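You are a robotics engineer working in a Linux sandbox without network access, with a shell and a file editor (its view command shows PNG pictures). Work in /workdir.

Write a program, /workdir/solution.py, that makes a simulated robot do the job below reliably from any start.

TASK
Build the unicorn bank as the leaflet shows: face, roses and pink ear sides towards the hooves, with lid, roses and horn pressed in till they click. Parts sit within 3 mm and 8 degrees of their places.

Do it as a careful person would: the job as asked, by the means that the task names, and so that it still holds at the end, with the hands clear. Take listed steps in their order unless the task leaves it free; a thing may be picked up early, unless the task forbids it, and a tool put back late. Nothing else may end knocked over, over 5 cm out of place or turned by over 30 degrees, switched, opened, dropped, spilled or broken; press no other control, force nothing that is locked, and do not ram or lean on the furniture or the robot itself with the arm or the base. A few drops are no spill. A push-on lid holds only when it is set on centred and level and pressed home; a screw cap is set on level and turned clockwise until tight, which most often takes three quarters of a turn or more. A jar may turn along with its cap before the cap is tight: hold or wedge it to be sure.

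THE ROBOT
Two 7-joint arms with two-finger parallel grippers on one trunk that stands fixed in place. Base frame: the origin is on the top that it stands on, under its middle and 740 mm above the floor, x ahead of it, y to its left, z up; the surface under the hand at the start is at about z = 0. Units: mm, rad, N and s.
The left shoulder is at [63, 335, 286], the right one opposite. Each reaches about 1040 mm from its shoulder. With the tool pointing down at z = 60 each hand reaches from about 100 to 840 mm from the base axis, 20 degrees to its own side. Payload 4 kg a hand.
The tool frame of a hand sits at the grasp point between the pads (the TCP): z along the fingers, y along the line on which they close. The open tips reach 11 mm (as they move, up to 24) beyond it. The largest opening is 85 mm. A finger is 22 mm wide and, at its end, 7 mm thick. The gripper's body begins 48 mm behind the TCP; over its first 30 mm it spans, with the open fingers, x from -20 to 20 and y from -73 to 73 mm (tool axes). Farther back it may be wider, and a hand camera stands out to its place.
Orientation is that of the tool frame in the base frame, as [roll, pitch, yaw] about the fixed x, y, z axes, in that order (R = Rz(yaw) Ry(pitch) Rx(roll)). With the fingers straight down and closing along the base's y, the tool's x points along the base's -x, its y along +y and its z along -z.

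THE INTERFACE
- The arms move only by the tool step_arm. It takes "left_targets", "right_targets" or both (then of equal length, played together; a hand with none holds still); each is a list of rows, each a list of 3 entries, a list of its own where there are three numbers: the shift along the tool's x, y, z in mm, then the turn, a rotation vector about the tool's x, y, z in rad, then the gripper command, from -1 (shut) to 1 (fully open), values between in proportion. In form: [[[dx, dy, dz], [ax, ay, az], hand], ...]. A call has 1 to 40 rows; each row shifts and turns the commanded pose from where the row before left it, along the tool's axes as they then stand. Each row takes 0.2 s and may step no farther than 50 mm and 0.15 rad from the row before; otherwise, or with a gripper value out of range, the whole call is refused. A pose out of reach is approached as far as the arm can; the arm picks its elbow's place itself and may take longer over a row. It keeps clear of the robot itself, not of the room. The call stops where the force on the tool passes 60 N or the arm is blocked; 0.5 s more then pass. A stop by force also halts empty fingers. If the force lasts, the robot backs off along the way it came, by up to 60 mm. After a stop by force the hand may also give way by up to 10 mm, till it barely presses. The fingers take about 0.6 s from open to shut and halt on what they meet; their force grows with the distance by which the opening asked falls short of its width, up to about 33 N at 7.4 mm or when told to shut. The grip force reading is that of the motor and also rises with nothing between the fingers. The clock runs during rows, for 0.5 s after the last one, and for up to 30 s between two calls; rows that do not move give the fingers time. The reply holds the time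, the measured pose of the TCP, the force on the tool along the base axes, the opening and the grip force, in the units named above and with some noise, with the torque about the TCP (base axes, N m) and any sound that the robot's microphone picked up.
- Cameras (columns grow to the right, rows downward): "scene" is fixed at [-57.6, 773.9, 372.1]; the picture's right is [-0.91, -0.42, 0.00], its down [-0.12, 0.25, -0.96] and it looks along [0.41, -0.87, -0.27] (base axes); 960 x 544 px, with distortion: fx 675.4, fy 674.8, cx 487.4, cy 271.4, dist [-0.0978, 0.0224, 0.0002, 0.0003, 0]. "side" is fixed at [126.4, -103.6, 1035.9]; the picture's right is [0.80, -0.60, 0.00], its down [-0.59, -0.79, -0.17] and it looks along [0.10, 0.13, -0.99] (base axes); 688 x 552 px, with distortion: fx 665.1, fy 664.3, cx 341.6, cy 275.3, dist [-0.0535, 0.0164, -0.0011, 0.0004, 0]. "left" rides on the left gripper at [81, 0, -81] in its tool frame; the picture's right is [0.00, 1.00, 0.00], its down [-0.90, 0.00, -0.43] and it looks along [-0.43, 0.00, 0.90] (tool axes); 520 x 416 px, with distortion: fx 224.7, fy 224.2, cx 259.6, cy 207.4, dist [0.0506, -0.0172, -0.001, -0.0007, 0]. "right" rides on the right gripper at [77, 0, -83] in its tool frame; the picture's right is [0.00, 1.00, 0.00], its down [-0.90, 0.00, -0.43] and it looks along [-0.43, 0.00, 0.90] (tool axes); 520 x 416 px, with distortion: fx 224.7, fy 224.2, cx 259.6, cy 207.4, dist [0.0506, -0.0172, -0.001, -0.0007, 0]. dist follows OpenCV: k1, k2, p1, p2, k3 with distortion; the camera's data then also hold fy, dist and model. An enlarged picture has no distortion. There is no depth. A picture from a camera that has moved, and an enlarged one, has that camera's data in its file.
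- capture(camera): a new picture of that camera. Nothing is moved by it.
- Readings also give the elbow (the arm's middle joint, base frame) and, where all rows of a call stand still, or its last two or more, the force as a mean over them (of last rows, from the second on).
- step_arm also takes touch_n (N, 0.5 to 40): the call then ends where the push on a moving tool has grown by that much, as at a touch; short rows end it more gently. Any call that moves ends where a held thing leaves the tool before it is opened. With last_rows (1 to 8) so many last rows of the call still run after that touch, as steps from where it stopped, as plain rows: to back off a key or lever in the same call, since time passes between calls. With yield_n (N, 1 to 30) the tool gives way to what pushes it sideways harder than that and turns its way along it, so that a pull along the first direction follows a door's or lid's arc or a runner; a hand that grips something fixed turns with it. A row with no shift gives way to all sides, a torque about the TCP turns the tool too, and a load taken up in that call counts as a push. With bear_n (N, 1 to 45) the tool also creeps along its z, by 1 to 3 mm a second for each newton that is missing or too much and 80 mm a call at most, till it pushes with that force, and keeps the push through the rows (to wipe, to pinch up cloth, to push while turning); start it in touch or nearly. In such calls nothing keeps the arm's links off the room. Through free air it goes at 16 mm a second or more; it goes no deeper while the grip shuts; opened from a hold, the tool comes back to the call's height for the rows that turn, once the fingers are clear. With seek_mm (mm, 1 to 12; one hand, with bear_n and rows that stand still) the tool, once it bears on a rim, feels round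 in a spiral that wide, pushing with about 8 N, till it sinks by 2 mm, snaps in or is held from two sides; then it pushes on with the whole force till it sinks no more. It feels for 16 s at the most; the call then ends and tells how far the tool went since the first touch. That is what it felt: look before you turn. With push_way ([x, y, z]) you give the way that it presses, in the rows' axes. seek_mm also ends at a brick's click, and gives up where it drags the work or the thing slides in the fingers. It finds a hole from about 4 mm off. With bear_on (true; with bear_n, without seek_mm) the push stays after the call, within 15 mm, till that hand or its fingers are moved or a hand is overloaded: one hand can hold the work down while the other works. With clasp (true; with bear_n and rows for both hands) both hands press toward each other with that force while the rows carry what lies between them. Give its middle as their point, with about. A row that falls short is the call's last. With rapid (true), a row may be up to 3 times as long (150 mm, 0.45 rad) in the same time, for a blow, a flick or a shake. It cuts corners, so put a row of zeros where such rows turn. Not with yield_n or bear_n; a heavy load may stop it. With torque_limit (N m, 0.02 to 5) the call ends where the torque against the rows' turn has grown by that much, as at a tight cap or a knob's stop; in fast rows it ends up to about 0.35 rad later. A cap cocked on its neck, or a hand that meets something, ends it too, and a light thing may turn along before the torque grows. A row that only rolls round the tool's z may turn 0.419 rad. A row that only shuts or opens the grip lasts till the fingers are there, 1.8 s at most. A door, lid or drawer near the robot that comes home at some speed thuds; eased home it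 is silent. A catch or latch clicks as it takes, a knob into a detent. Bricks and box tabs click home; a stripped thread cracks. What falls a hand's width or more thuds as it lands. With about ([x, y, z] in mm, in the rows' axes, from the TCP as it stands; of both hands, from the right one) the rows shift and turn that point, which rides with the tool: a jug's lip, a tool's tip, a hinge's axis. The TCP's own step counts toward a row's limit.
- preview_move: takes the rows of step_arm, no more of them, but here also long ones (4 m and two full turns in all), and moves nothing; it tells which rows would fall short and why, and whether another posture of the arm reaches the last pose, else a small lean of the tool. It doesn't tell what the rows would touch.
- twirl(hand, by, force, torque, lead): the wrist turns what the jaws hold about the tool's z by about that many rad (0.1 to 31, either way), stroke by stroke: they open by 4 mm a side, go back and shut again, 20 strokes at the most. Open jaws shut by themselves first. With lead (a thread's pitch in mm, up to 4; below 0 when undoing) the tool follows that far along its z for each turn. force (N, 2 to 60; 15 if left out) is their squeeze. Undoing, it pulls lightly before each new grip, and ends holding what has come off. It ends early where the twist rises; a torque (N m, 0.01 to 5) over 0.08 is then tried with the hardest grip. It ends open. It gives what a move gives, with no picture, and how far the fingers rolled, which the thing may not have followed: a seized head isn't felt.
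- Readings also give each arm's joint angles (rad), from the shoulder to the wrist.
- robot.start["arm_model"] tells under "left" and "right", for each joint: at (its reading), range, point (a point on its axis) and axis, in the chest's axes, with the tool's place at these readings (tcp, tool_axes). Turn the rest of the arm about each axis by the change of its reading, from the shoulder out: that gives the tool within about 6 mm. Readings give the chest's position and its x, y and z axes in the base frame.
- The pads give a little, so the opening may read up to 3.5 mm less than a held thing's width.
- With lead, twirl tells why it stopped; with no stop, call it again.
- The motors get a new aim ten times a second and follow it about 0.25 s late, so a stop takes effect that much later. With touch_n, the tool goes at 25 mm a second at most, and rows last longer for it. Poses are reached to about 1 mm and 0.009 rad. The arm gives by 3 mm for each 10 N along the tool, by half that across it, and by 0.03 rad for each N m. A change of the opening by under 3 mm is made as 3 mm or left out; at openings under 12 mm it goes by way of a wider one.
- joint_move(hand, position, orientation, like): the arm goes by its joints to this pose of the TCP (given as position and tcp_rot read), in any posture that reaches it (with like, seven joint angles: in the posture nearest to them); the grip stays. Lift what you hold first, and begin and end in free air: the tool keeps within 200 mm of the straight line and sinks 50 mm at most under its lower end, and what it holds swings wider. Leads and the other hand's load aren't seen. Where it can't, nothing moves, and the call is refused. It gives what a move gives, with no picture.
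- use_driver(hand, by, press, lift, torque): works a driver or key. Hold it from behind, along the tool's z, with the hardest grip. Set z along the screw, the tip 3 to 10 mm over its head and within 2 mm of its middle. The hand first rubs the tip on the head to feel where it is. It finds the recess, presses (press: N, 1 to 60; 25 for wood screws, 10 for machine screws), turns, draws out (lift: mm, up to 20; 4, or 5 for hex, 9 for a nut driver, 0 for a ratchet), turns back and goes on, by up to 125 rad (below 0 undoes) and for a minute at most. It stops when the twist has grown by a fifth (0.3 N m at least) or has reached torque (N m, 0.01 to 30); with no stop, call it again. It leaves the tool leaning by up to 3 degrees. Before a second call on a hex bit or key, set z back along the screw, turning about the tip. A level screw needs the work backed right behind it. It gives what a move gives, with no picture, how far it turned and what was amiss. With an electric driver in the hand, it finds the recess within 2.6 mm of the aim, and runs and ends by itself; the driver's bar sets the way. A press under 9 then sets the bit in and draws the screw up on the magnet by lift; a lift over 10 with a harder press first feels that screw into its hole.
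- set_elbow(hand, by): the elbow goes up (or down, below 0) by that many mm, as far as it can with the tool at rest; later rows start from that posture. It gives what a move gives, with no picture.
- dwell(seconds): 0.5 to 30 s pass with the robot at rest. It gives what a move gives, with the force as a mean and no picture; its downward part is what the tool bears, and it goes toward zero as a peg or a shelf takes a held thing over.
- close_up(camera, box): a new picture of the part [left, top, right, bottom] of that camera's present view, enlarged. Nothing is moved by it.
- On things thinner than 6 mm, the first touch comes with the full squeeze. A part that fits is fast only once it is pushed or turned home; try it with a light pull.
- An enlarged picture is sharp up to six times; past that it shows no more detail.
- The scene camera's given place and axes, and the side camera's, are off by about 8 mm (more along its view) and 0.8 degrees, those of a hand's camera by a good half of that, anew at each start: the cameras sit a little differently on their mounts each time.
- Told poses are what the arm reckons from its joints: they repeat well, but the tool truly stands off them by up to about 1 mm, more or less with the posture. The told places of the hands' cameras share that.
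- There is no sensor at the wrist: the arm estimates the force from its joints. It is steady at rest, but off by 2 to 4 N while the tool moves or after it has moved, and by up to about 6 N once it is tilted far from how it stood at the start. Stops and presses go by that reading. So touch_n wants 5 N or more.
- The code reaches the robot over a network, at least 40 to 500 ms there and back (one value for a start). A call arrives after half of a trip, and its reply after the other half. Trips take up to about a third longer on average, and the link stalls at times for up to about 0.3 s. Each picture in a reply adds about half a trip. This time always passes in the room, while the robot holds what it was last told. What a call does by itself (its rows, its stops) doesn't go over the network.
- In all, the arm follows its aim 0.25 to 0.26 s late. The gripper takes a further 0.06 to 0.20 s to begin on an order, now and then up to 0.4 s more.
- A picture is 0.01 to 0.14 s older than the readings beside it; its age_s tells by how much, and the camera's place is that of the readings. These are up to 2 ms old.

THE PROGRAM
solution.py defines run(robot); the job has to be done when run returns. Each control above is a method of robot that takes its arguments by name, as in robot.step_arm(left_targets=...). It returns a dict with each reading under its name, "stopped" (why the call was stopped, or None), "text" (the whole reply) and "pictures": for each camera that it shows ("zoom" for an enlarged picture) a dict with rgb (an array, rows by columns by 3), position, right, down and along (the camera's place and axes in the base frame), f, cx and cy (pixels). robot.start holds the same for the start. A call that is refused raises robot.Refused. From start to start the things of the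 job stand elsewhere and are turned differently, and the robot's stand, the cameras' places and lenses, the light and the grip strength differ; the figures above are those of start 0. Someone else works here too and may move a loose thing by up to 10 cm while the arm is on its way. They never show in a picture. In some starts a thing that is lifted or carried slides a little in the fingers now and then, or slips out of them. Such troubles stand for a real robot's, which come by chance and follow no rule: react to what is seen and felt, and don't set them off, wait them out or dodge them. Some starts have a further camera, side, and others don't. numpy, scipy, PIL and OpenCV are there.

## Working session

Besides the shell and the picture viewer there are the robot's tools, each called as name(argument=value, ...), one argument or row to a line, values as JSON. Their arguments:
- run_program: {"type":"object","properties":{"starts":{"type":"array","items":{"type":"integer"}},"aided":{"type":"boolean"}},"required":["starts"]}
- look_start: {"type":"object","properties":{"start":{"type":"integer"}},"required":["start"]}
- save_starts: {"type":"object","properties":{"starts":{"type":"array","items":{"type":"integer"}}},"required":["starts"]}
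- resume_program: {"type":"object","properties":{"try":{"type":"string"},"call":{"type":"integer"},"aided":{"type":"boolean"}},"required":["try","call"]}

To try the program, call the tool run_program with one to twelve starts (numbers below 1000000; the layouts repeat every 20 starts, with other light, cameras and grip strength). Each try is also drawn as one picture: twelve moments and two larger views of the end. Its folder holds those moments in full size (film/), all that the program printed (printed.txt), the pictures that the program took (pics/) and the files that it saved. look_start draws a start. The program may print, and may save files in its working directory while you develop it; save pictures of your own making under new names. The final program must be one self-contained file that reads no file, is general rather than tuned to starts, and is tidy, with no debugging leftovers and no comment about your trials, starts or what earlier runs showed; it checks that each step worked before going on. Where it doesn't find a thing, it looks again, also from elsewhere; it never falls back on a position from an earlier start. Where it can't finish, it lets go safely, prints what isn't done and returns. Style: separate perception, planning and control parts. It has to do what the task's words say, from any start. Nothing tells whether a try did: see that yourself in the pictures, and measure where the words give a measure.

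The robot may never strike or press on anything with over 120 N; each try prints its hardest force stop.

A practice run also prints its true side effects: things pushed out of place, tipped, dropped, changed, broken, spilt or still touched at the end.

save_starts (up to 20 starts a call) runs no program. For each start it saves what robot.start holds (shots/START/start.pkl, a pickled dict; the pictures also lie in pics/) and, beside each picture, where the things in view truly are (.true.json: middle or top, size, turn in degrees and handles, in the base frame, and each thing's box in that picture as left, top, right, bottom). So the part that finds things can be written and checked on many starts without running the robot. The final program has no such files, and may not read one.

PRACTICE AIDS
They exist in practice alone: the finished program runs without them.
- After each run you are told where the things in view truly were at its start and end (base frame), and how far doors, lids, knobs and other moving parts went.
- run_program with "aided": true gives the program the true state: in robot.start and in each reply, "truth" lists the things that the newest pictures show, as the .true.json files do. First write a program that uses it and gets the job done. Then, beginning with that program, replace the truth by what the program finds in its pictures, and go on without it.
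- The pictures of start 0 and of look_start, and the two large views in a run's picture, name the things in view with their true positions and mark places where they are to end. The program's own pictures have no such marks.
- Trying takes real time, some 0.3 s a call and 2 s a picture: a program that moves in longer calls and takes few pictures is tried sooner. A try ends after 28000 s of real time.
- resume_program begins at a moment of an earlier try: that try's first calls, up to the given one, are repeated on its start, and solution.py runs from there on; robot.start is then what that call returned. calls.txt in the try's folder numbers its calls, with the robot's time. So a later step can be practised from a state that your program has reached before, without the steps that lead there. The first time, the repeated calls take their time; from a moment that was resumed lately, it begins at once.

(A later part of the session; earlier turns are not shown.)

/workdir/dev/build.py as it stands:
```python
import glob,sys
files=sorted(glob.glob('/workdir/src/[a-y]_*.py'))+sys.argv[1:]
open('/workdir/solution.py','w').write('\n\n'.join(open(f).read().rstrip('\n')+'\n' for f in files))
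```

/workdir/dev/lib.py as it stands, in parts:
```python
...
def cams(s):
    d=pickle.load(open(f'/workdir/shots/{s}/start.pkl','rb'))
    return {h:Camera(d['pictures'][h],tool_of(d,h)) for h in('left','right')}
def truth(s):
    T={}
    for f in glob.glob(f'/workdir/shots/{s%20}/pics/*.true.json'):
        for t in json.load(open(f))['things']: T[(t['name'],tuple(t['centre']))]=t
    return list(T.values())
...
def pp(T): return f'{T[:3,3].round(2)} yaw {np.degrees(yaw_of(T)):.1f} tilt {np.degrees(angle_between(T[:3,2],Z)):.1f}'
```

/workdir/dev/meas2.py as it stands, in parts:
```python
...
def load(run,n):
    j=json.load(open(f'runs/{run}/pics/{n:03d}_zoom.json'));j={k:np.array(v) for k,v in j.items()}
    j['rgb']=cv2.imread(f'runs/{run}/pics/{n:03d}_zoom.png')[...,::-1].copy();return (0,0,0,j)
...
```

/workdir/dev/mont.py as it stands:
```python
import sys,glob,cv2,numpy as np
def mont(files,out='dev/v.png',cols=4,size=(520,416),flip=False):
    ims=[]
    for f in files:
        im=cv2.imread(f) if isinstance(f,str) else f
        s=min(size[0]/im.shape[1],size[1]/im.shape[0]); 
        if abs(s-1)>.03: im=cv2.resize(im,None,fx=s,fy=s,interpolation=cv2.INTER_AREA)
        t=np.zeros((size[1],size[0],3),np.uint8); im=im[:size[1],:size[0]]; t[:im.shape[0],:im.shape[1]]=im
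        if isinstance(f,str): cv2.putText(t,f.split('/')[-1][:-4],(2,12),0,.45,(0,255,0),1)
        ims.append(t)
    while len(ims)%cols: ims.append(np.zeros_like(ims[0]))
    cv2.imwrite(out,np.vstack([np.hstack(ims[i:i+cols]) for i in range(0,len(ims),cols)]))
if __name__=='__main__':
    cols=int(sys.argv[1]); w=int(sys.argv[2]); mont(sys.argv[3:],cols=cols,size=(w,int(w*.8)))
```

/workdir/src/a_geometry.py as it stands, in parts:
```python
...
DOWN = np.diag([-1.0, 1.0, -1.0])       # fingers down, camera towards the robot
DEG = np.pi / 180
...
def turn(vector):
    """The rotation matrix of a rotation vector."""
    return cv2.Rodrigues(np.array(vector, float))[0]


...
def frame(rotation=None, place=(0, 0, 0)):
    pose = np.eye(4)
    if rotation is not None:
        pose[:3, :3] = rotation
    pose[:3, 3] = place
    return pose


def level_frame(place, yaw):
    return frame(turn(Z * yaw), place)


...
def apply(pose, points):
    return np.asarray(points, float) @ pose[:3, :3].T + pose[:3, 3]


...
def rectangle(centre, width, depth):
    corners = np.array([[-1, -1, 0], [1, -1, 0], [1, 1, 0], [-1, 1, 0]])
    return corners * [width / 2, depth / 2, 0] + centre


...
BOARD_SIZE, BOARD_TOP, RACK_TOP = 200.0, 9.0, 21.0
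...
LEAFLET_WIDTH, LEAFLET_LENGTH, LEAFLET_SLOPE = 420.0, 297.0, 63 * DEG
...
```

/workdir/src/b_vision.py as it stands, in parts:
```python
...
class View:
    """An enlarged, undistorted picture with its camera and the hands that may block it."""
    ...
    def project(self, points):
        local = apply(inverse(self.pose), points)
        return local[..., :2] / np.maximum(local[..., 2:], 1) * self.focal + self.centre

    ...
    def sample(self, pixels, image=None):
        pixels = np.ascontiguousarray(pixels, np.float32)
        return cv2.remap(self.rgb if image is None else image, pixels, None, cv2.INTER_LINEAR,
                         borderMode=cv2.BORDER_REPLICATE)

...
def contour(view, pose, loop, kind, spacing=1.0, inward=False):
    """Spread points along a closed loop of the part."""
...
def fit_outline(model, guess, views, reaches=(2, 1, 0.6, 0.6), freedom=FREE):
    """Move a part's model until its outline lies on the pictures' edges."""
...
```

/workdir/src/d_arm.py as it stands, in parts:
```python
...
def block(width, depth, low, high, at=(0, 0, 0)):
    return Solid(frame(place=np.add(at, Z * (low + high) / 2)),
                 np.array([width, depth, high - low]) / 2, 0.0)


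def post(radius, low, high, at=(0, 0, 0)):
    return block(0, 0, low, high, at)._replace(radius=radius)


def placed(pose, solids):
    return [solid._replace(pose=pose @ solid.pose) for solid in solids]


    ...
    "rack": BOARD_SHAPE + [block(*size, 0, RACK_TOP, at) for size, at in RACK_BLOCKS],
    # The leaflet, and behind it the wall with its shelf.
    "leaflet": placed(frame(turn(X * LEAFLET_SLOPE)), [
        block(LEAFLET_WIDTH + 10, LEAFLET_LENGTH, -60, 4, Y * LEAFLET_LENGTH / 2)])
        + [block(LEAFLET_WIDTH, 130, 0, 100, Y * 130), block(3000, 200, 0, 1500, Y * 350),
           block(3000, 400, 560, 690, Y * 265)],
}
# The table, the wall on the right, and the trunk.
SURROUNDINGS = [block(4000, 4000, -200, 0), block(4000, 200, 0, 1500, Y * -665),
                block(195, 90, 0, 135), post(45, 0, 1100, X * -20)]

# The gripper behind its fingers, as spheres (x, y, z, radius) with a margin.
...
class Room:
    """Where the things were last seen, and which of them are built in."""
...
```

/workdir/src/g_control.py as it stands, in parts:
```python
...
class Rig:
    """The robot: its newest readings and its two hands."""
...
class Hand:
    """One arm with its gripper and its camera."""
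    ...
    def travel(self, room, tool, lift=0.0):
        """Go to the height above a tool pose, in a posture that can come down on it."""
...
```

run_program(
  starts=[2,4,5,7,9,12,16,18],
  aided=true,
)

```text
start 2: the program ran to its end; ended at 52 s after 26 calls; force stops 0; side effects: none; picture: runs/010_start2/film.png
truly, at the start (base frame, mm): bank cup middle [275.0, 100.0, 45.0], turned -90.0 degrees; face sleeve middle [339.0, 427.0, 50.0], turned -177.0 degrees; foam ear middle [315.0, -50.0, 35.0], turned -90.0 degrees; foam ear middle [315.0, -105.0, 35.0], turned -90.0 degrees; maned bank lid middle [176.0, 253.0, 26.0], turned 105.0 degrees; peg rose middle [364.0, -194.0, 19.0], turned -74.0 degrees; peg rose middle [139.0, -20.0, 10.0], turned -142.0 degrees; peg rose middle [356.0, -243.0, 10.0], turned 10.0 degrees; peg horn middle [342.0, 10.0, 12.0], turned 50.0 degrees; leaflet middle [506.0, 79.0, 133.0], turned -88.0 degrees; bank second parts board middle [275.0, -105.0, 11.0], turned -90.0 degrees; bank first parts board middle [285.0, 328.0, 5.0], turned -88.0 degrees
truly, at the end (base frame, mm): bank cup middle [275.0, 100.0, 45.0], turned -90.0 degrees; face sleeve middle [339.0, 427.0, 50.0], turned -177.0 degrees; foam ear middle [315.0, -50.0, 35.0], turned -90.0 degrees; foam ear middle [315.0, -105.0, 35.0], turned -90.0 degrees; maned bank lid middle [176.0, 253.0, 26.0], turned 105.0 degrees; peg rose middle [364.0, -194.0, 19.0], turned -74.0 degrees; peg rose middle [139.0, -20.0, 10.0], turned -142.0 degrees; peg rose middle [356.0, -243.0, 10.0], turned 10.0 degrees; peg horn middle [342.0, 10.0, 12.0], turned 50.0 degrees; leaflet middle [506.0, 79.0, 133.0], turned -88.0 degrees; bank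 second parts board middle [275.0, -105.0, 11.0], turned -90.0 degrees

start 4: the program ran to its end; ended at 56 s after 28 calls; force stops 0; side effects: none; picture: runs/010_start4/film.png
truly, at the start (base frame, mm): bank cup middle [290.0, 7.0, 45.0], turned -81.0 degrees; face sleeve middle [377.0, 382.0, 47.0], turned 118.0 degrees; foam ear middle [332.0, -163.0, 35.0], turned -93.0 degrees; foam ear middle [329.0, -218.0, 35.0], turned -93.0 degrees; maned bank lid middle [259.0, 157.0, 28.0], turned 71.0 degrees; peg rose middle [451.0, -172.0, 10.0], turned 94.0 degrees; peg rose middle [402.0, 138.0, 14.0], turned -1.0 degrees; peg rose middle [408.0, -135.0, 10.0], turned 169.0 degrees; peg horn middle [255.0, -329.0, 12.0], turned -45.0 degrees; leaflet middle [599.0, -34.0, 133.0], turned -96.0 degrees; bank first parts board middle [328.0, 240.0, 5.0], turned -67.0 degrees; bank second parts board middle [289.0, -216.0, 11.0], turned -93.0 degrees
truly, at the end (base frame, mm): bank cup middle [290.0, 7.0, 45.0], turned -81.0 degrees; face sleeve middle [377.0, 382.0, 47.0], turned 118.0 degrees; foam ear middle [332.0, -163.0, 35.0], turned -93.0 degrees; foam ear middle [329.0, -218.0, 35.0], turned -93.0 degrees; maned bank lid middle [259.0, 157.0, 28.0], turned 71.0 degrees; peg rose middle [451.0, -172.0, 10.0], turned 94.0 degrees; peg rose middle [402.0, 138.0, 14.0], turned -1.0 degrees; peg rose middle [408.0, -135.0, 10.0], turned 169.0 degrees; peg horn middle [255.0, -329.0, 12.0], turned -45.0 degrees; leaflet middle [599.0, -34.0, 133.0], turned -96.0 degrees; bank second parts board middle [289.0, -216.0, 11.0], turned -93.0 degrees

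start 5: the program crashed; ended at 11 s after 9 calls; force stops 0; side effects: none; picture: runs/010_start5/film.png
truly, at the start (base frame, mm): bank cup middle [263.0, -57.0, 45.0], turned -83.0 degrees; face sleeve middle [284.0, 222.0, 52.0], turned -93.0 degrees; foam ear middle [302.0, -203.0, 35.0], turned -95.0 degrees; foam ear middle [297.0, -257.0, 35.0], turned -95.0 degrees; maned bank lid middle [124.0, 122.0, 26.0], turned -134.0 degrees; peg rose middle [397.0, -288.0, 10.0], turned -173.0 degrees; peg rose middle [363.0, -107.0, 10.0], turned 162.0 degrees; peg rose middle [373.0, -223.0, 11.0], turned -92.0 degrees; peg horn middle [131.0, -96.0, 8.0], turned 78.0 degrees; leaflet middle [512.0, -29.0, 133.0], turned -89.0 degrees; bank first parts board middle [238.0, 182.0, 5.0], turned -93.0 degrees; bank second parts board middle [257.0, -254.0, 11.0], turned -95.0 degrees
truly, at the end (base frame, mm): bank cup middle [263.0, -57.0, 45.0], turned -83.0 degrees; face sleeve middle [284.0, 222.0, 52.0], turned -93.0 degrees; foam ear middle [302.0, -203.0, 35.0], turned -95.0 degrees; foam ear middle [297.0, -257.0, 35.0], turned -95.0 degrees; maned bank lid middle [124.0, 122.0, 26.0], turned -134.0 degrees; peg rose middle [397.0, -288.0, 10.0], turned -173.0 degrees; peg rose middle [363.0, -107.0, 10.0], turned 162.0 degrees; peg rose middle [373.0, -223.0, 11.0], turned -92.0 degrees; peg horn middle [131.0, -96.0, 8.0], turned 78.0 degrees; leaflet middle [512.0, -29.0, 133.0], turned -89.0 degrees; bank first parts board middle [238.0, 182.0, 5.0], turned -93.0 degrees; bank second parts board middle [257.0, -254.0, 11.0], turned -95.0 degrees
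Traceback (most recent call last):
  File "solution.py", line 1174, in run
    station(right,-300);station(left,400);station(left,130)
                        ~~~~~~~^^^^^^^^^^
  File "solution.py", line 1164, in station
    t=time.time();hand.travel(room,frame(DOWN,(310,y,380)));hand.rest(2)
                  ~~~~~~~~~~~^^^^^^^^^^^^^^^^^^^^^^^^^^^^^^
  File "solution.py", line 1150, in travel
    return self.follow(route, raised(tool, lift))
           ~~~~~~~~~~~^^^^^^^^^^^^^^^^^^^^^^^^^^^
  File "solution.py", line 1126, in follow
    raise Trouble(f"the {self.side} arm stopped on its way: {reply['stopped']}")
<run_path>.Trouble: the left arm stopped on its way: stopped (left hand): the arm was blocked; the commanded pose is now the measured one

start 7: the program ran to its end; ended at 81 s after 25 calls; force stops 0; side effects: none; picture: runs/010_start7/film.png
truly, at the start (base frame, mm): bank cup middle [325.0, -50.0, 45.0], turned -90.0 degrees; face sleeve middle [265.0, 261.0, 52.0], turned -86.0 degrees; foam ear middle [334.0, -170.0, 35.0], turned -84.0 degrees; foam ear middle [339.0, -224.0, 35.0], turned -84.0 degrees; maned bank lid middle [148.0, 97.0, 19.0], turned -168.0 degrees; peg rose middle [388.0, 162.0, 19.0], turned 31.0 degrees; peg rose middle [425.0, 6.0, 10.0], turned -123.0 degrees; peg rose middle [392.0, -315.0, 19.0], turned 108.0 degrees; peg horn middle [239.0, -352.0, 12.0], turned -46.0 degrees; leaflet middle [588.0, -61.0, 133.0], turned -97.0 degrees; bank first parts board middle [307.0, 175.0, 5.0], turned -77.0 degrees; bank second parts board middle [300.0, -228.0, 11.0], turned -84.0 degrees
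truly, at the end (base frame, mm): bank cup middle [325.0, -50.0, 45.0], turned -90.0 degrees; face sleeve middle [265.0, 261.0, 52.0], turned -86.0 degrees; foam ear middle [334.0, -170.0, 35.0], turned -84.0 degrees; foam ear middle [339.0, -224.0, 35.0], turned -84.0 degrees; maned bank lid middle [148.0, 97.0, 19.0], turned -168.0 degrees; peg rose middle [388.0, 162.0, 19.0], turned 31.0 degrees; peg rose middle [425.0, 6.0, 10.0], turned -123.0 degrees; peg rose middle [392.0, -315.0, 19.0], turned 108.0 degrees; peg horn middle [239.0, -352.0, 12.0], turned -46.0 degrees; leaflet middle [588.0, -61.0, 133.0], turned -97.0 degrees; bank second parts board middle [300.0, -228.0, 11.0], turned -84.0 degrees; bank first parts board middle [307.0, 175.0, 5.0], turned -77.0 degrees

start 9: the program ran to its end; ended at 60 s after 27 calls; force stops 0; side effects: none; picture: runs/010_start9/film.png
truly, at the start (base frame, mm): bank cup middle [356.0, 21.0, 45.0], turned -91.0 degrees; face sleeve middle [444.0, 366.0, 48.0], turned -46.0 degrees; foam ear middle [338.0, -111.0, 35.0], turned -85.0 degrees; foam ear middle [343.0, -166.0, 35.0], turned -85.0 degrees; maned bank lid middle [372.0, 200.0, 28.0], turned -56.0 degrees; peg rose middle [460.0, -136.0, 10.0], turned -85.0 degrees; peg rose middle [187.0, -151.0, 10.0], turned 16.0 degrees; peg rose middle [197.0, -271.0, 10.0], turned -6.0 degrees; peg horn middle [155.0, -78.0, 8.0], turned -153.0 degrees; leaflet middle [614.0, 21.0, 133.0], turned -93.0 degrees; bank second parts board middle [303.0, -169.0, 11.0], turned -85.0 degrees; bank first parts board middle [322.0, 277.0, 5.0], turned -117.0 degrees
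truly, at the end (base frame, mm): bank cup middle [356.0, 21.0, 45.0], turned -91.0 degrees; face sleeve middle [444.0, 366.0, 48.0], turned -46.0 degrees; foam ear middle [338.0, -111.0, 35.0], turned -85.0 degrees; foam ear middle [343.0, -166.0, 35.0], turned -85.0 degrees; maned bank lid middle [372.0, 200.0, 28.0], turned -56.0 degrees; peg rose middle [460.0, -136.0, 10.0], turned -85.0 degrees; peg rose middle [187.0, -151.0, 10.0], turned 16.0 degrees; peg rose middle [197.0, -271.0, 10.0], turned -6.0 degrees; peg horn middle [155.0, -78.0, 8.0], turned -153.0 degrees; bank second parts board middle [303.0, -169.0, 11.0], turned -85.0 degrees; leaflet middle [614.0, 21.0, 133.0], turned -93.0 degrees

start 12: the program ran to its end; ended at 60 s after 26 calls; force stops 0; side effects: none; picture: runs/010_start12/film.png
truly, at the start (base frame, mm): bank cup middle [290.0, -28.0, 45.0], turned -91.0 degrees; face sleeve middle [355.0, 299.0, 48.0], turned 47.0 degrees; foam ear middle [365.0, -200.0, 35.0], turned -90.0 degrees; foam ear middle [365.0, -255.0, 35.0], turned -90.0 degrees; maned bank lid middle [190.0, 173.0, 28.0], turned 146.0 degrees; peg rose middle [454.0, -346.0, 10.0], turned -177.0 degrees; peg rose middle [184.0, -165.0, 10.0], turned -28.0 degrees; peg rose middle [228.0, -283.0, 19.0], turned 18.0 degrees; peg horn middle [351.0, -132.0, 8.0], turned 13.0 degrees; leaflet middle [554.0, -51.0, 133.0], turned -91.0 degrees; bank second parts board middle [325.0, -255.0, 11.0], turned -90.0 degrees; bank first parts board middle [285.0, 177.0, 5.0], turned -89.0 degrees
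truly, at the end (base frame, mm): bank cup middle [290.0, -28.0, 45.0], turned -91.0 degrees; face sleeve middle [355.0, 299.0, 48.0], turned 47.0 degrees; foam ear middle [365.0, -200.0, 35.0], turned -90.0 degrees; foam ear middle [365.0, -255.0, 35.0], turned -90.0 degrees; maned bank lid middle [190.0, 173.0, 28.0], turned 146.0 degrees; peg rose middle [454.0, -346.0, 10.0], turned -177.0 degrees; peg rose middle [184.0, -165.0, 10.0], turned -28.0 degrees; peg rose middle [228.0, -283.0, 19.0], turned 18.0 degrees; peg horn middle [351.0, -132.0, 8.0], turned 13.0 degrees; leaflet middle [554.0, -51.0, 133.0], turned -91.0 degrees; bank second parts board middle [325.0, -255.0, 11.0], turned -90.0 degrees; bank first parts board middle [285.0, 177.0, 5.0], turned -89.0 degrees

start 16: the program ran to its end; ended at 64 s after 30 calls; force stops 0; side effects: none; picture: runs/010_start16/film.png
truly, at the start (base frame, mm): bank cup middle [298.0, -8.0, 45.0], turned -75.0 degrees; face sleeve middle [422.0, 281.0, 48.0], turned 6.0 degrees; foam ear middle [365.0, -150.0, 35.0], turned -90.0 degrees; foam ear middle [365.0, -205.0, 35.0], turned -90.0 degrees; maned bank lid middle [199.0, 150.0, 25.0], turned 86.0 degrees; peg rose middle [437.0, 146.0, 10.0], turned 47.0 degrees; peg rose middle [185.0, -217.0, 10.0], turned -73.0 degrees; peg rose middle [442.0, -153.0, 10.0], turned 165.0 degrees; peg horn middle [438.0, -199.0, 13.0], turned 5.0 degrees; leaflet middle [621.0, 17.0, 133.0], turned -89.0 degrees; bank first parts board middle [320.0, 206.0, 5.0], turned -91.0 degrees; bank second parts board middle [325.0, -205.0, 11.0], turned -90.0 degrees
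truly, at the end (base frame, mm): bank cup middle [298.0, -8.0, 45.0], turned -75.0 degrees; face sleeve middle [422.0, 281.0, 48.0], turned 6.0 degrees; foam ear middle [365.0, -150.0, 35.0], turned -90.0 degrees; foam ear middle [365.0, -205.0, 35.0], turned -90.0 degrees; maned bank lid middle [199.0, 150.0, 25.0], turned 86.0 degrees; peg rose middle [437.0, 146.0, 10.0], turned 47.0 degrees; peg rose middle [185.0, -217.0, 10.0], turned -73.0 degrees; peg rose middle [442.0, -153.0, 10.0], turned 165.0 degrees; peg horn middle [438.0, -199.0, 13.0], turned 5.0 degrees; bank second parts board middle [325.0, -205.0, 11.0], turned -90.0 degrees; leaflet middle [621.0, 17.0, 133.0], turned -89.0 degrees

start 18: the program ran to its end; ended at 63 s after 27 calls; force stops 0; side effects: none; picture: runs/010_start18/film.png
truly, at the start (base frame, mm): bank cup middle [305.0, 34.0, 45.0], turned -75.0 degrees; face sleeve middle [384.0, 206.0, 50.0], turned 101.0 degrees; foam ear middle [314.0, -110.0, 35.0], turned -76.0 degrees; foam ear middle [328.0, -163.0, 35.0], turned -76.0 degrees; maned bank lid middle [251.0, 212.0, 28.0], turned -81.0 degrees; peg rose middle [437.0, -31.0, 10.0], turned -73.0 degrees; peg rose middle [181.0, -198.0, 10.0], turned -161.0 degrees; peg rose middle [457.0, -232.0, 10.0], turned 75.0 degrees; peg horn middle [221.0, -225.0, 17.0], turned -116.0 degrees; leaflet middle [596.0, 22.0, 133.0], turned -95.0 degrees; bank first parts board middle [287.0, 260.0, 5.0], turned -81.0 degrees; bank second parts board middle [289.0, -173.0, 11.0], turned -76.0 degrees
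truly, at the end (base frame, mm): bank cup middle [305.0, 34.0, 45.0], turned -75.0 degrees; face sleeve middle [384.0, 206.0, 50.0], turned 101.0 degrees; foam ear middle [314.0, -110.0, 35.0], turned -76.0 degrees; foam ear middle [328.0, -163.0, 35.0], turned -76.0 degrees; maned bank lid middle [251.0, 212.0, 28.0], turned -81.0 degrees; peg rose middle [437.0, -31.0, 10.0], turned -73.0 degrees; peg rose middle [181.0, -198.0, 10.0], turned -161.0 degrees; peg rose middle [457.0, -232.0, 10.0], turned 75.0 degrees; peg horn middle [221.0, -225.0, 17.0], turned -116.0 degrees; bank second parts board middle [289.0, -173.0, 11.0], turned -76.0 degrees; leaflet middle [596.0, 22.0, 133.0], turned -95.0 degrees
```

```bash
cd /workdir && python3 - <<'EOF'
import sys;sys.path.insert(0,'dev')
from lib import *
ims=[]
for f in ['runs/009_start0','runs/010_start2','runs/010_start9']:
    L=pickle.load(open(f+'/survey.pkl','rb'))
    T=[l[2]['rgb'][...,::-1].copy() for l in L if l[0]=='tile']
    ims+=[T[i] for i in (0,1,6,7,4,5,2,3)]
mont(ims,cols=8,size=(250,200))
for s in range(20):
    print(s,[(t['name'][4:8],t['centre'],t['tilt']) for t in truth(s) if ('rose' in t['name'] and not 84<t['tilt']<95) or ('horn' in t['name'] and t['tilt']!=102)])
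EOF
```

```text
0 []
1 [('horn', [217.0, -248.0, 14.0], 80)]
2 [('horn', [342.0, 10.0, 12.0], 85)]
3 []
4 [('rose', [402.0, 138.0, 14.0], 180), ('horn', [255.0, -329.0, 12.0], 86)]
5 [('rose', [373.0, -223.0, 11.0], 46)]
6 [('rose', [144.0, -67.0, 10.0], 53)]
7 [('horn', [239.0, -352.0, 12.0], 87)]
8 []
9 []
10 [('rose', [237.0, 237.0, 11.0], 42)]
11 [('rose', [204.0, -160.0, 14.0], 180), ('rose', [443.0, -164.0, 14.0], 180)]
12 []
13 []
14 []
15 []
16 [('horn', [438.0, -199.0, 13.0], 83)]
17 []
18 []
19 []
```

View /workdir/dev/v.png

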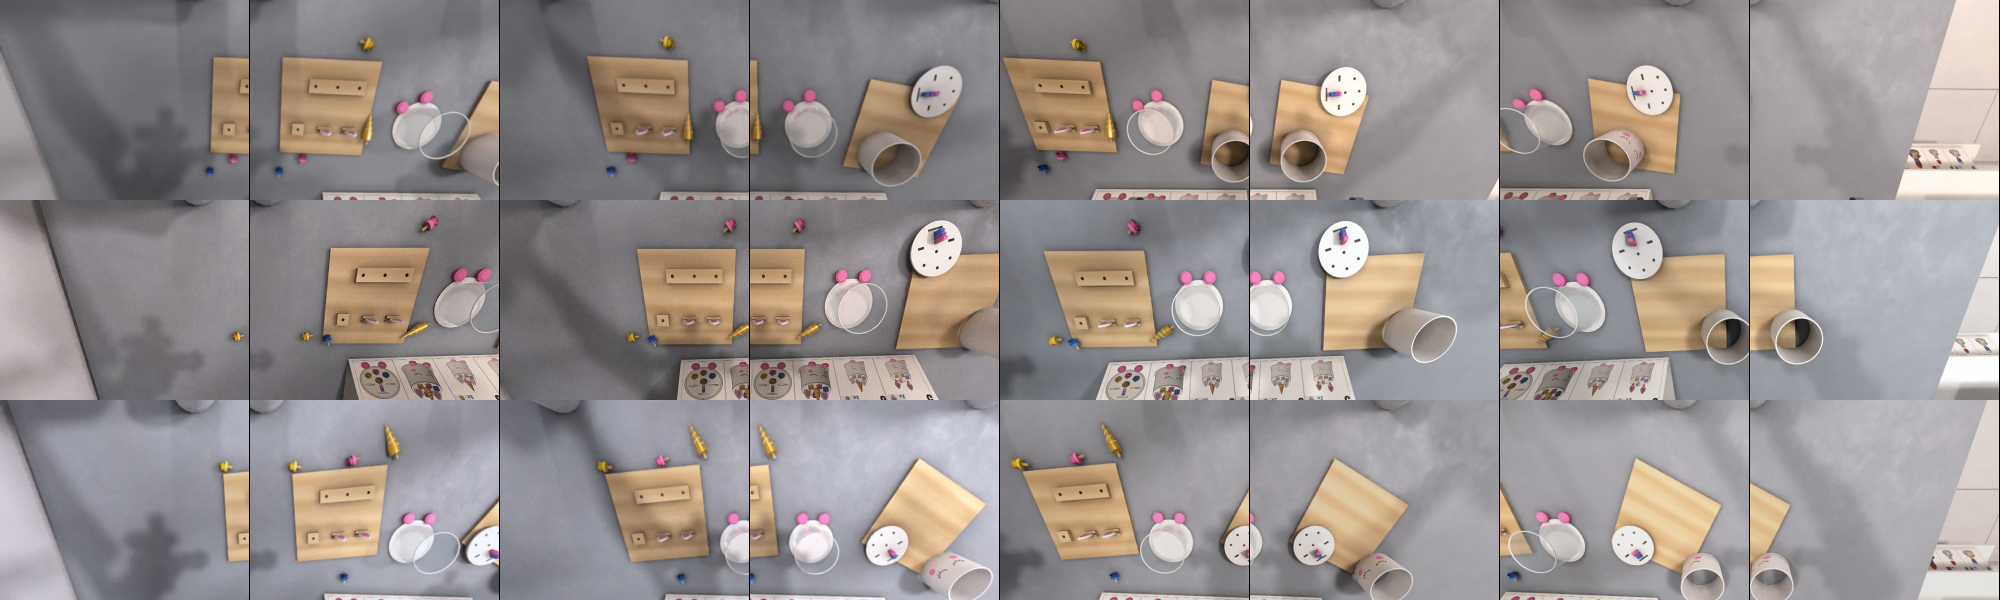

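```bash
cd /workdir && cat runs/010_start5/calls.txt | cut -c1-330; cat runs/010_start7/calls.txt | grep joint_move | cut -c1-260; python3 -c "
import pickle
d=pickle.load(open('shots/5/start.pkl','rb'));print(d['left_position'],d['left_joint angles'],d['left_elbow'],d['right_position'])"; python3 dev/mont.py 3 600 $(ls runs/010_start5/film/* | tail -3)
```

```text
1 1.8 s joint_move
2 2.9 s step_arm
3 3.1 s close_up
4 3.6 s close_up
5 3.9 s close_up
6 4.2 s close_up
7 4.5 s close_up
8 4.7 s close_up
9 10.6 s joint_move
1 2.9 s joint_move
9 23.8 s joint_move
13 41.8 s joint_move
19 60.0 s joint_move
20 76.0 s joint_move
[370.1, 67.8, 289.0] [0.496, 0.271, -0.265, 1.613, 0.073, 1.269, 2.367] [160.0, 282.2, 692.0] [344.0, -306.1, 365.8]
```

View /workdir/dev/v.png

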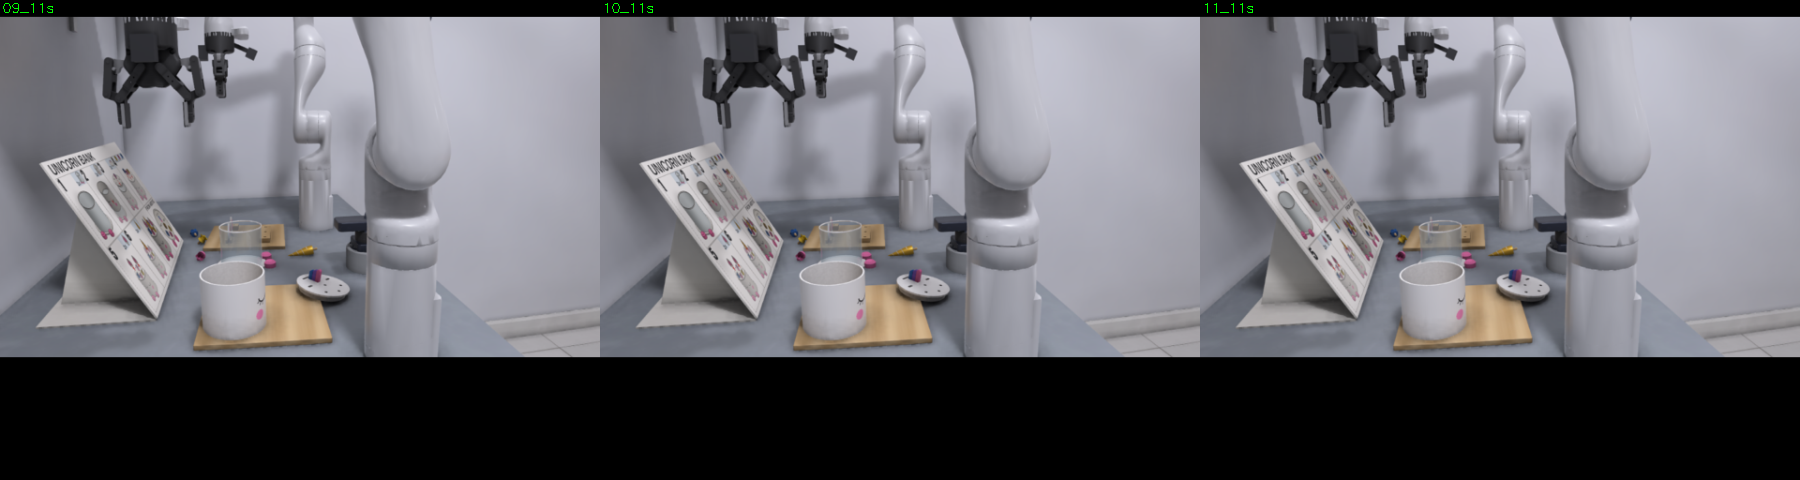

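```bash
cd /workdir && cat > dev/x3.py <<'EOF'
def run(robot):
    np.set_printoptions(precision=3,suppress=True,linewidth=160)
    rig=Rig(robot);room=Room();left,right=rig.hands
    room.poses['leaflet']=level_frame((420,50,0),-np.pi/2)
    f=Hand.follow
    def follow(s,route,goal): print('from',s.posture,'\nroute',np.array(route));f(s,route,goal)
    Hand.follow=follow
    right.travel(room,frame(DOWN,(310,-300,380)))
    try: left.travel(room,frame(DOWN,(310,400,380)))
    except Trouble as e: print(e)
    print(rig.readings['text'])
    r=robot.capture(camera='scene');r=robot.capture(camera='side')
EOF
python3 dev/build.py dev/x3.py
```

```text
(no output)
```

run_program(
  starts=[5],
)

```text
start 5: the program ran to its end; ended at 8 s after 4 calls; force stops 0; side effects: none; picture: runs/011_start5/film.png
truly, at the start (base frame, mm): bank cup middle [263.0, -57.0, 45.0], turned -83.0 degrees; face sleeve middle [284.0, 222.0, 52.0], turned -93.0 degrees; foam ear middle [302.0, -203.0, 35.0], turned -95.0 degrees; foam ear middle [297.0, -257.0, 35.0], turned -95.0 degrees; maned bank lid middle [124.0, 122.0, 26.0], turned -134.0 degrees; peg rose middle [397.0, -288.0, 10.0], turned -173.0 degrees; peg rose middle [363.0, -107.0, 10.0], turned 162.0 degrees; peg rose middle [373.0, -223.0, 11.0], turned -92.0 degrees; peg horn middle [131.0, -96.0, 8.0], turned 78.0 degrees; leaflet middle [512.0, -29.0, 133.0], turned -89.0 degrees; bank first parts board middle [238.0, 182.0, 5.0], turned -93.0 degrees; bank second parts board middle [257.0, -254.0, 11.0], turned -95.0 degrees
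truly, at the end (base frame, mm): bank cup middle [263.0, -57.0, 45.0], turned -83.0 degrees; face sleeve middle [284.0, 222.0, 52.0], turned -93.0 degrees; foam ear middle [302.0, -203.0, 35.0], turned -95.0 degrees; foam ear middle [297.0, -257.0, 35.0], turned -95.0 degrees; maned bank lid middle [124.0, 122.0, 26.0], turned -134.0 degrees; peg rose middle [397.0, -288.0, 10.0], turned -173.0 degrees; peg rose middle [363.0, -107.0, 10.0], turned 162.0 degrees; peg rose middle [373.0, -223.0, 11.0], turned -92.0 degrees; peg horn middle [131.0, -96.0, 8.0], turned 78.0 degrees; leaflet middle [512.0, -29.0, 133.0], turned -89.0 degrees; bank first parts board middle [238.0, 182.0, 5.0], turned -93.0 degrees; bank second parts board middle [257.0, -254.0, 11.0], turned -95.0 degrees
from [ 1.735 -0.449  1.114  1.761  0.4    1.585  2.485] 
route [[ 1.424 -0.357  0.892  1.781  0.276  1.59   2.583]]
from [ 0.496  0.271 -0.265  1.613  0.073  1.269  2.367] 
route [[-1.216 -0.167 -0.752  1.724 -0.114  1.54  -2.668]]
the left arm stopped on its way: stopped (left hand): the arm was blocked; the commanded pose is now the measured one
time: 7.0
left_position: [385.2, 143.4, 317.0]
left_tcp_rot: [3.138, -0.036, -1.96]
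left_wrist_force: [-1.7, -0.2, 0.3]
left_torque: [0.15, -0.36, 0.13]
left_grip_width: 85.2
left_finger_force: 0.1
left_joint angles: [0.227, 0.182, -0.312, 1.637, 0.019, 1.33, 1.421]
left_elbow: [133.1, 319.1, 700.0]
right_position: [310.1, -300.0, 380.4]
right_tcp_rot: [3.14, 0.004, -3.142]
right_wrist_force: [-0.5, 1.7, -0.1]
right_torque: [-0.07, -0.18, 0.0]
right_grip_width: 85.2
right_finger_force: 0.1
right_joint angles: [1.407, -0.353, 0.883, 1.782, 0.271, 1.587, 2.59]
right_elbow: [45.0, -469.8, 682.2]
the left forearm leant on something, up to 39 N
chest position: [0.0, -0.1, 285.7]
chest axes: [[1.0, 0.0, 0.0], [0.0, 1.0, 0.0], [0.0, 0.0, 1.0]]
stops so far: 1
stopped (left hand): the arm was blocked; the commanded pose is now the measured one
```

```bash
cd /workdir && python3 - <<'EOF'
s=open('src/d_arm.py').read()
s=s.replace('''    # The leaflet, and behind it the wall with its shelf.
    "leaflet": placed(frame(turn(X * LEAFLET_SLOPE)), [
        block(LEAFLET_WIDTH + 10, LEAFLET_LENGTH, -60, 4, Y * LEAFLET_LENGTH / 2)])
        + [block(LEAFLET_WIDTH, 130, 0, 100, Y * 130), block(3000, 200, 0, 1500, Y * 350),
           block(3000, 400, 560, 690, Y * 265)],
}
# The table, the wall on the right, and the trunk.
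SURROUNDINGS = [block(4000, 4000, -200, 0), block(4000, 200, 0, 1500, Y * -665),
                block(195, 90, 0, 135), post(45, 0, 1100, X * -20)]
''','''    "leaflet": [block(LEAFLET_WIDTH, 130, 0, 100, Y * 130)] + placed(
        frame(turn(X * LEAFLET_SLOPE)),
        [block(LEAFLET_WIDTH + 20, LEAFLET_LENGTH, -40, 4, Y * LEAFLET_LENGTH / 2)]),
}
# The table, the trunk, and the bounds that keep the arms off the walls and the shelf ahead.
SURROUNDINGS = [block(4000, 4000, -200, 0), block(195, 90, 0, 135), post(45, 0, 1100, X * -20),
                block(4000, 200, 0, 1500, Y * -665), block(200, 4000, 0, 1500, X * 780),
                block(400, 4000, 595, 690, X * 625), block(400, 4000, 510, 690, X * 730)]
''')
open('src/d_arm.py','w').write(s)
EOF
cat >> dev/lib.py <<'EOF'
np.set_printoptions(precision=3,suppress=True,linewidth=170)
SURVEYS={int(f.split('start')[1].split('/')[0]):f for f in sorted(glob.glob('/workdir/runs/0[01][09]_start*/survey.pkl'))}
def survey(s):
    C=cams(s);L=pickle.load(open(SURVEYS[s],'rb'))
    return [(l[0],l[1],View(l[2],C[l[1]],l[3]),l[4] if len(l)>4 else None) for l in L]
def tpose(t): return level_frame(t['centre'],t['yaw']*DEG)
EOF
cat > dev/t5.py <<'EOF'
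from lib import *
def board_outline(view,pose): return [contour(view,pose,rectangle(Z*BOARD_TOP,200,200),'wood',5)]
ims=[]
for s in (0,9,12):
    t=[t for t in truth(s) if 'second' in t['name']][0];T=tpose(t);T[2,3]=0
    v=[v for n,h,v,c in survey(s) if n=='tile'][6]
    f=fit_outline(board_outline,T,[v],(10,6,3,2,2));print(pp(f.pose),f.support)
    xs,ys=np.meshgrid(np.arange(-110,110,1/3),np.arange(-110,110,1/3))
    im=v.sample(v.project(apply(f.pose,np.dstack([xs,-ys,xs*0+21]))))[...,::-1].clip(0,255).astype(np.uint8).copy()
    for k in range(-100,101,10):
        for j in range(-100,101,10): im[(110+k)*3,(110+j)*3]=(0,255,0) if k and j else (0,0,255)
    ims.append(im)
    g=im.mean(2);m=(g<0.5*cv2.medianBlur(g.astype(np.uint8),41)).astype(np.uint8)
    n,l,st,c=cv2.connectedComponentsWithStats(m);print([((c[i]/3-110)*[1,-1]).round(1).tolist() for i in range(1,n) if 100<st[i,4]<500])
mont(ims,cols=3,size=(660,660))
EOF
python3 dev/t5.py
```

```text
[ 291.75 -206.99    9.2 ] yaw -92.2 tilt 0.5 0.91875
[[-14.4, -50.1], [30.5, -50.1]]
[ 311.35 -173.49   -0.72] yaw -85.0 tilt 0.7 1.0
[[30.7, -50.1]]
[ 318.56 -257.48  -13.93] yaw -90.2 tilt 0.4 0.96875
[[60.8, 40.4], [-59.6, -49.9], [-14.7, -50.0], [30.4, -50.0]]
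```

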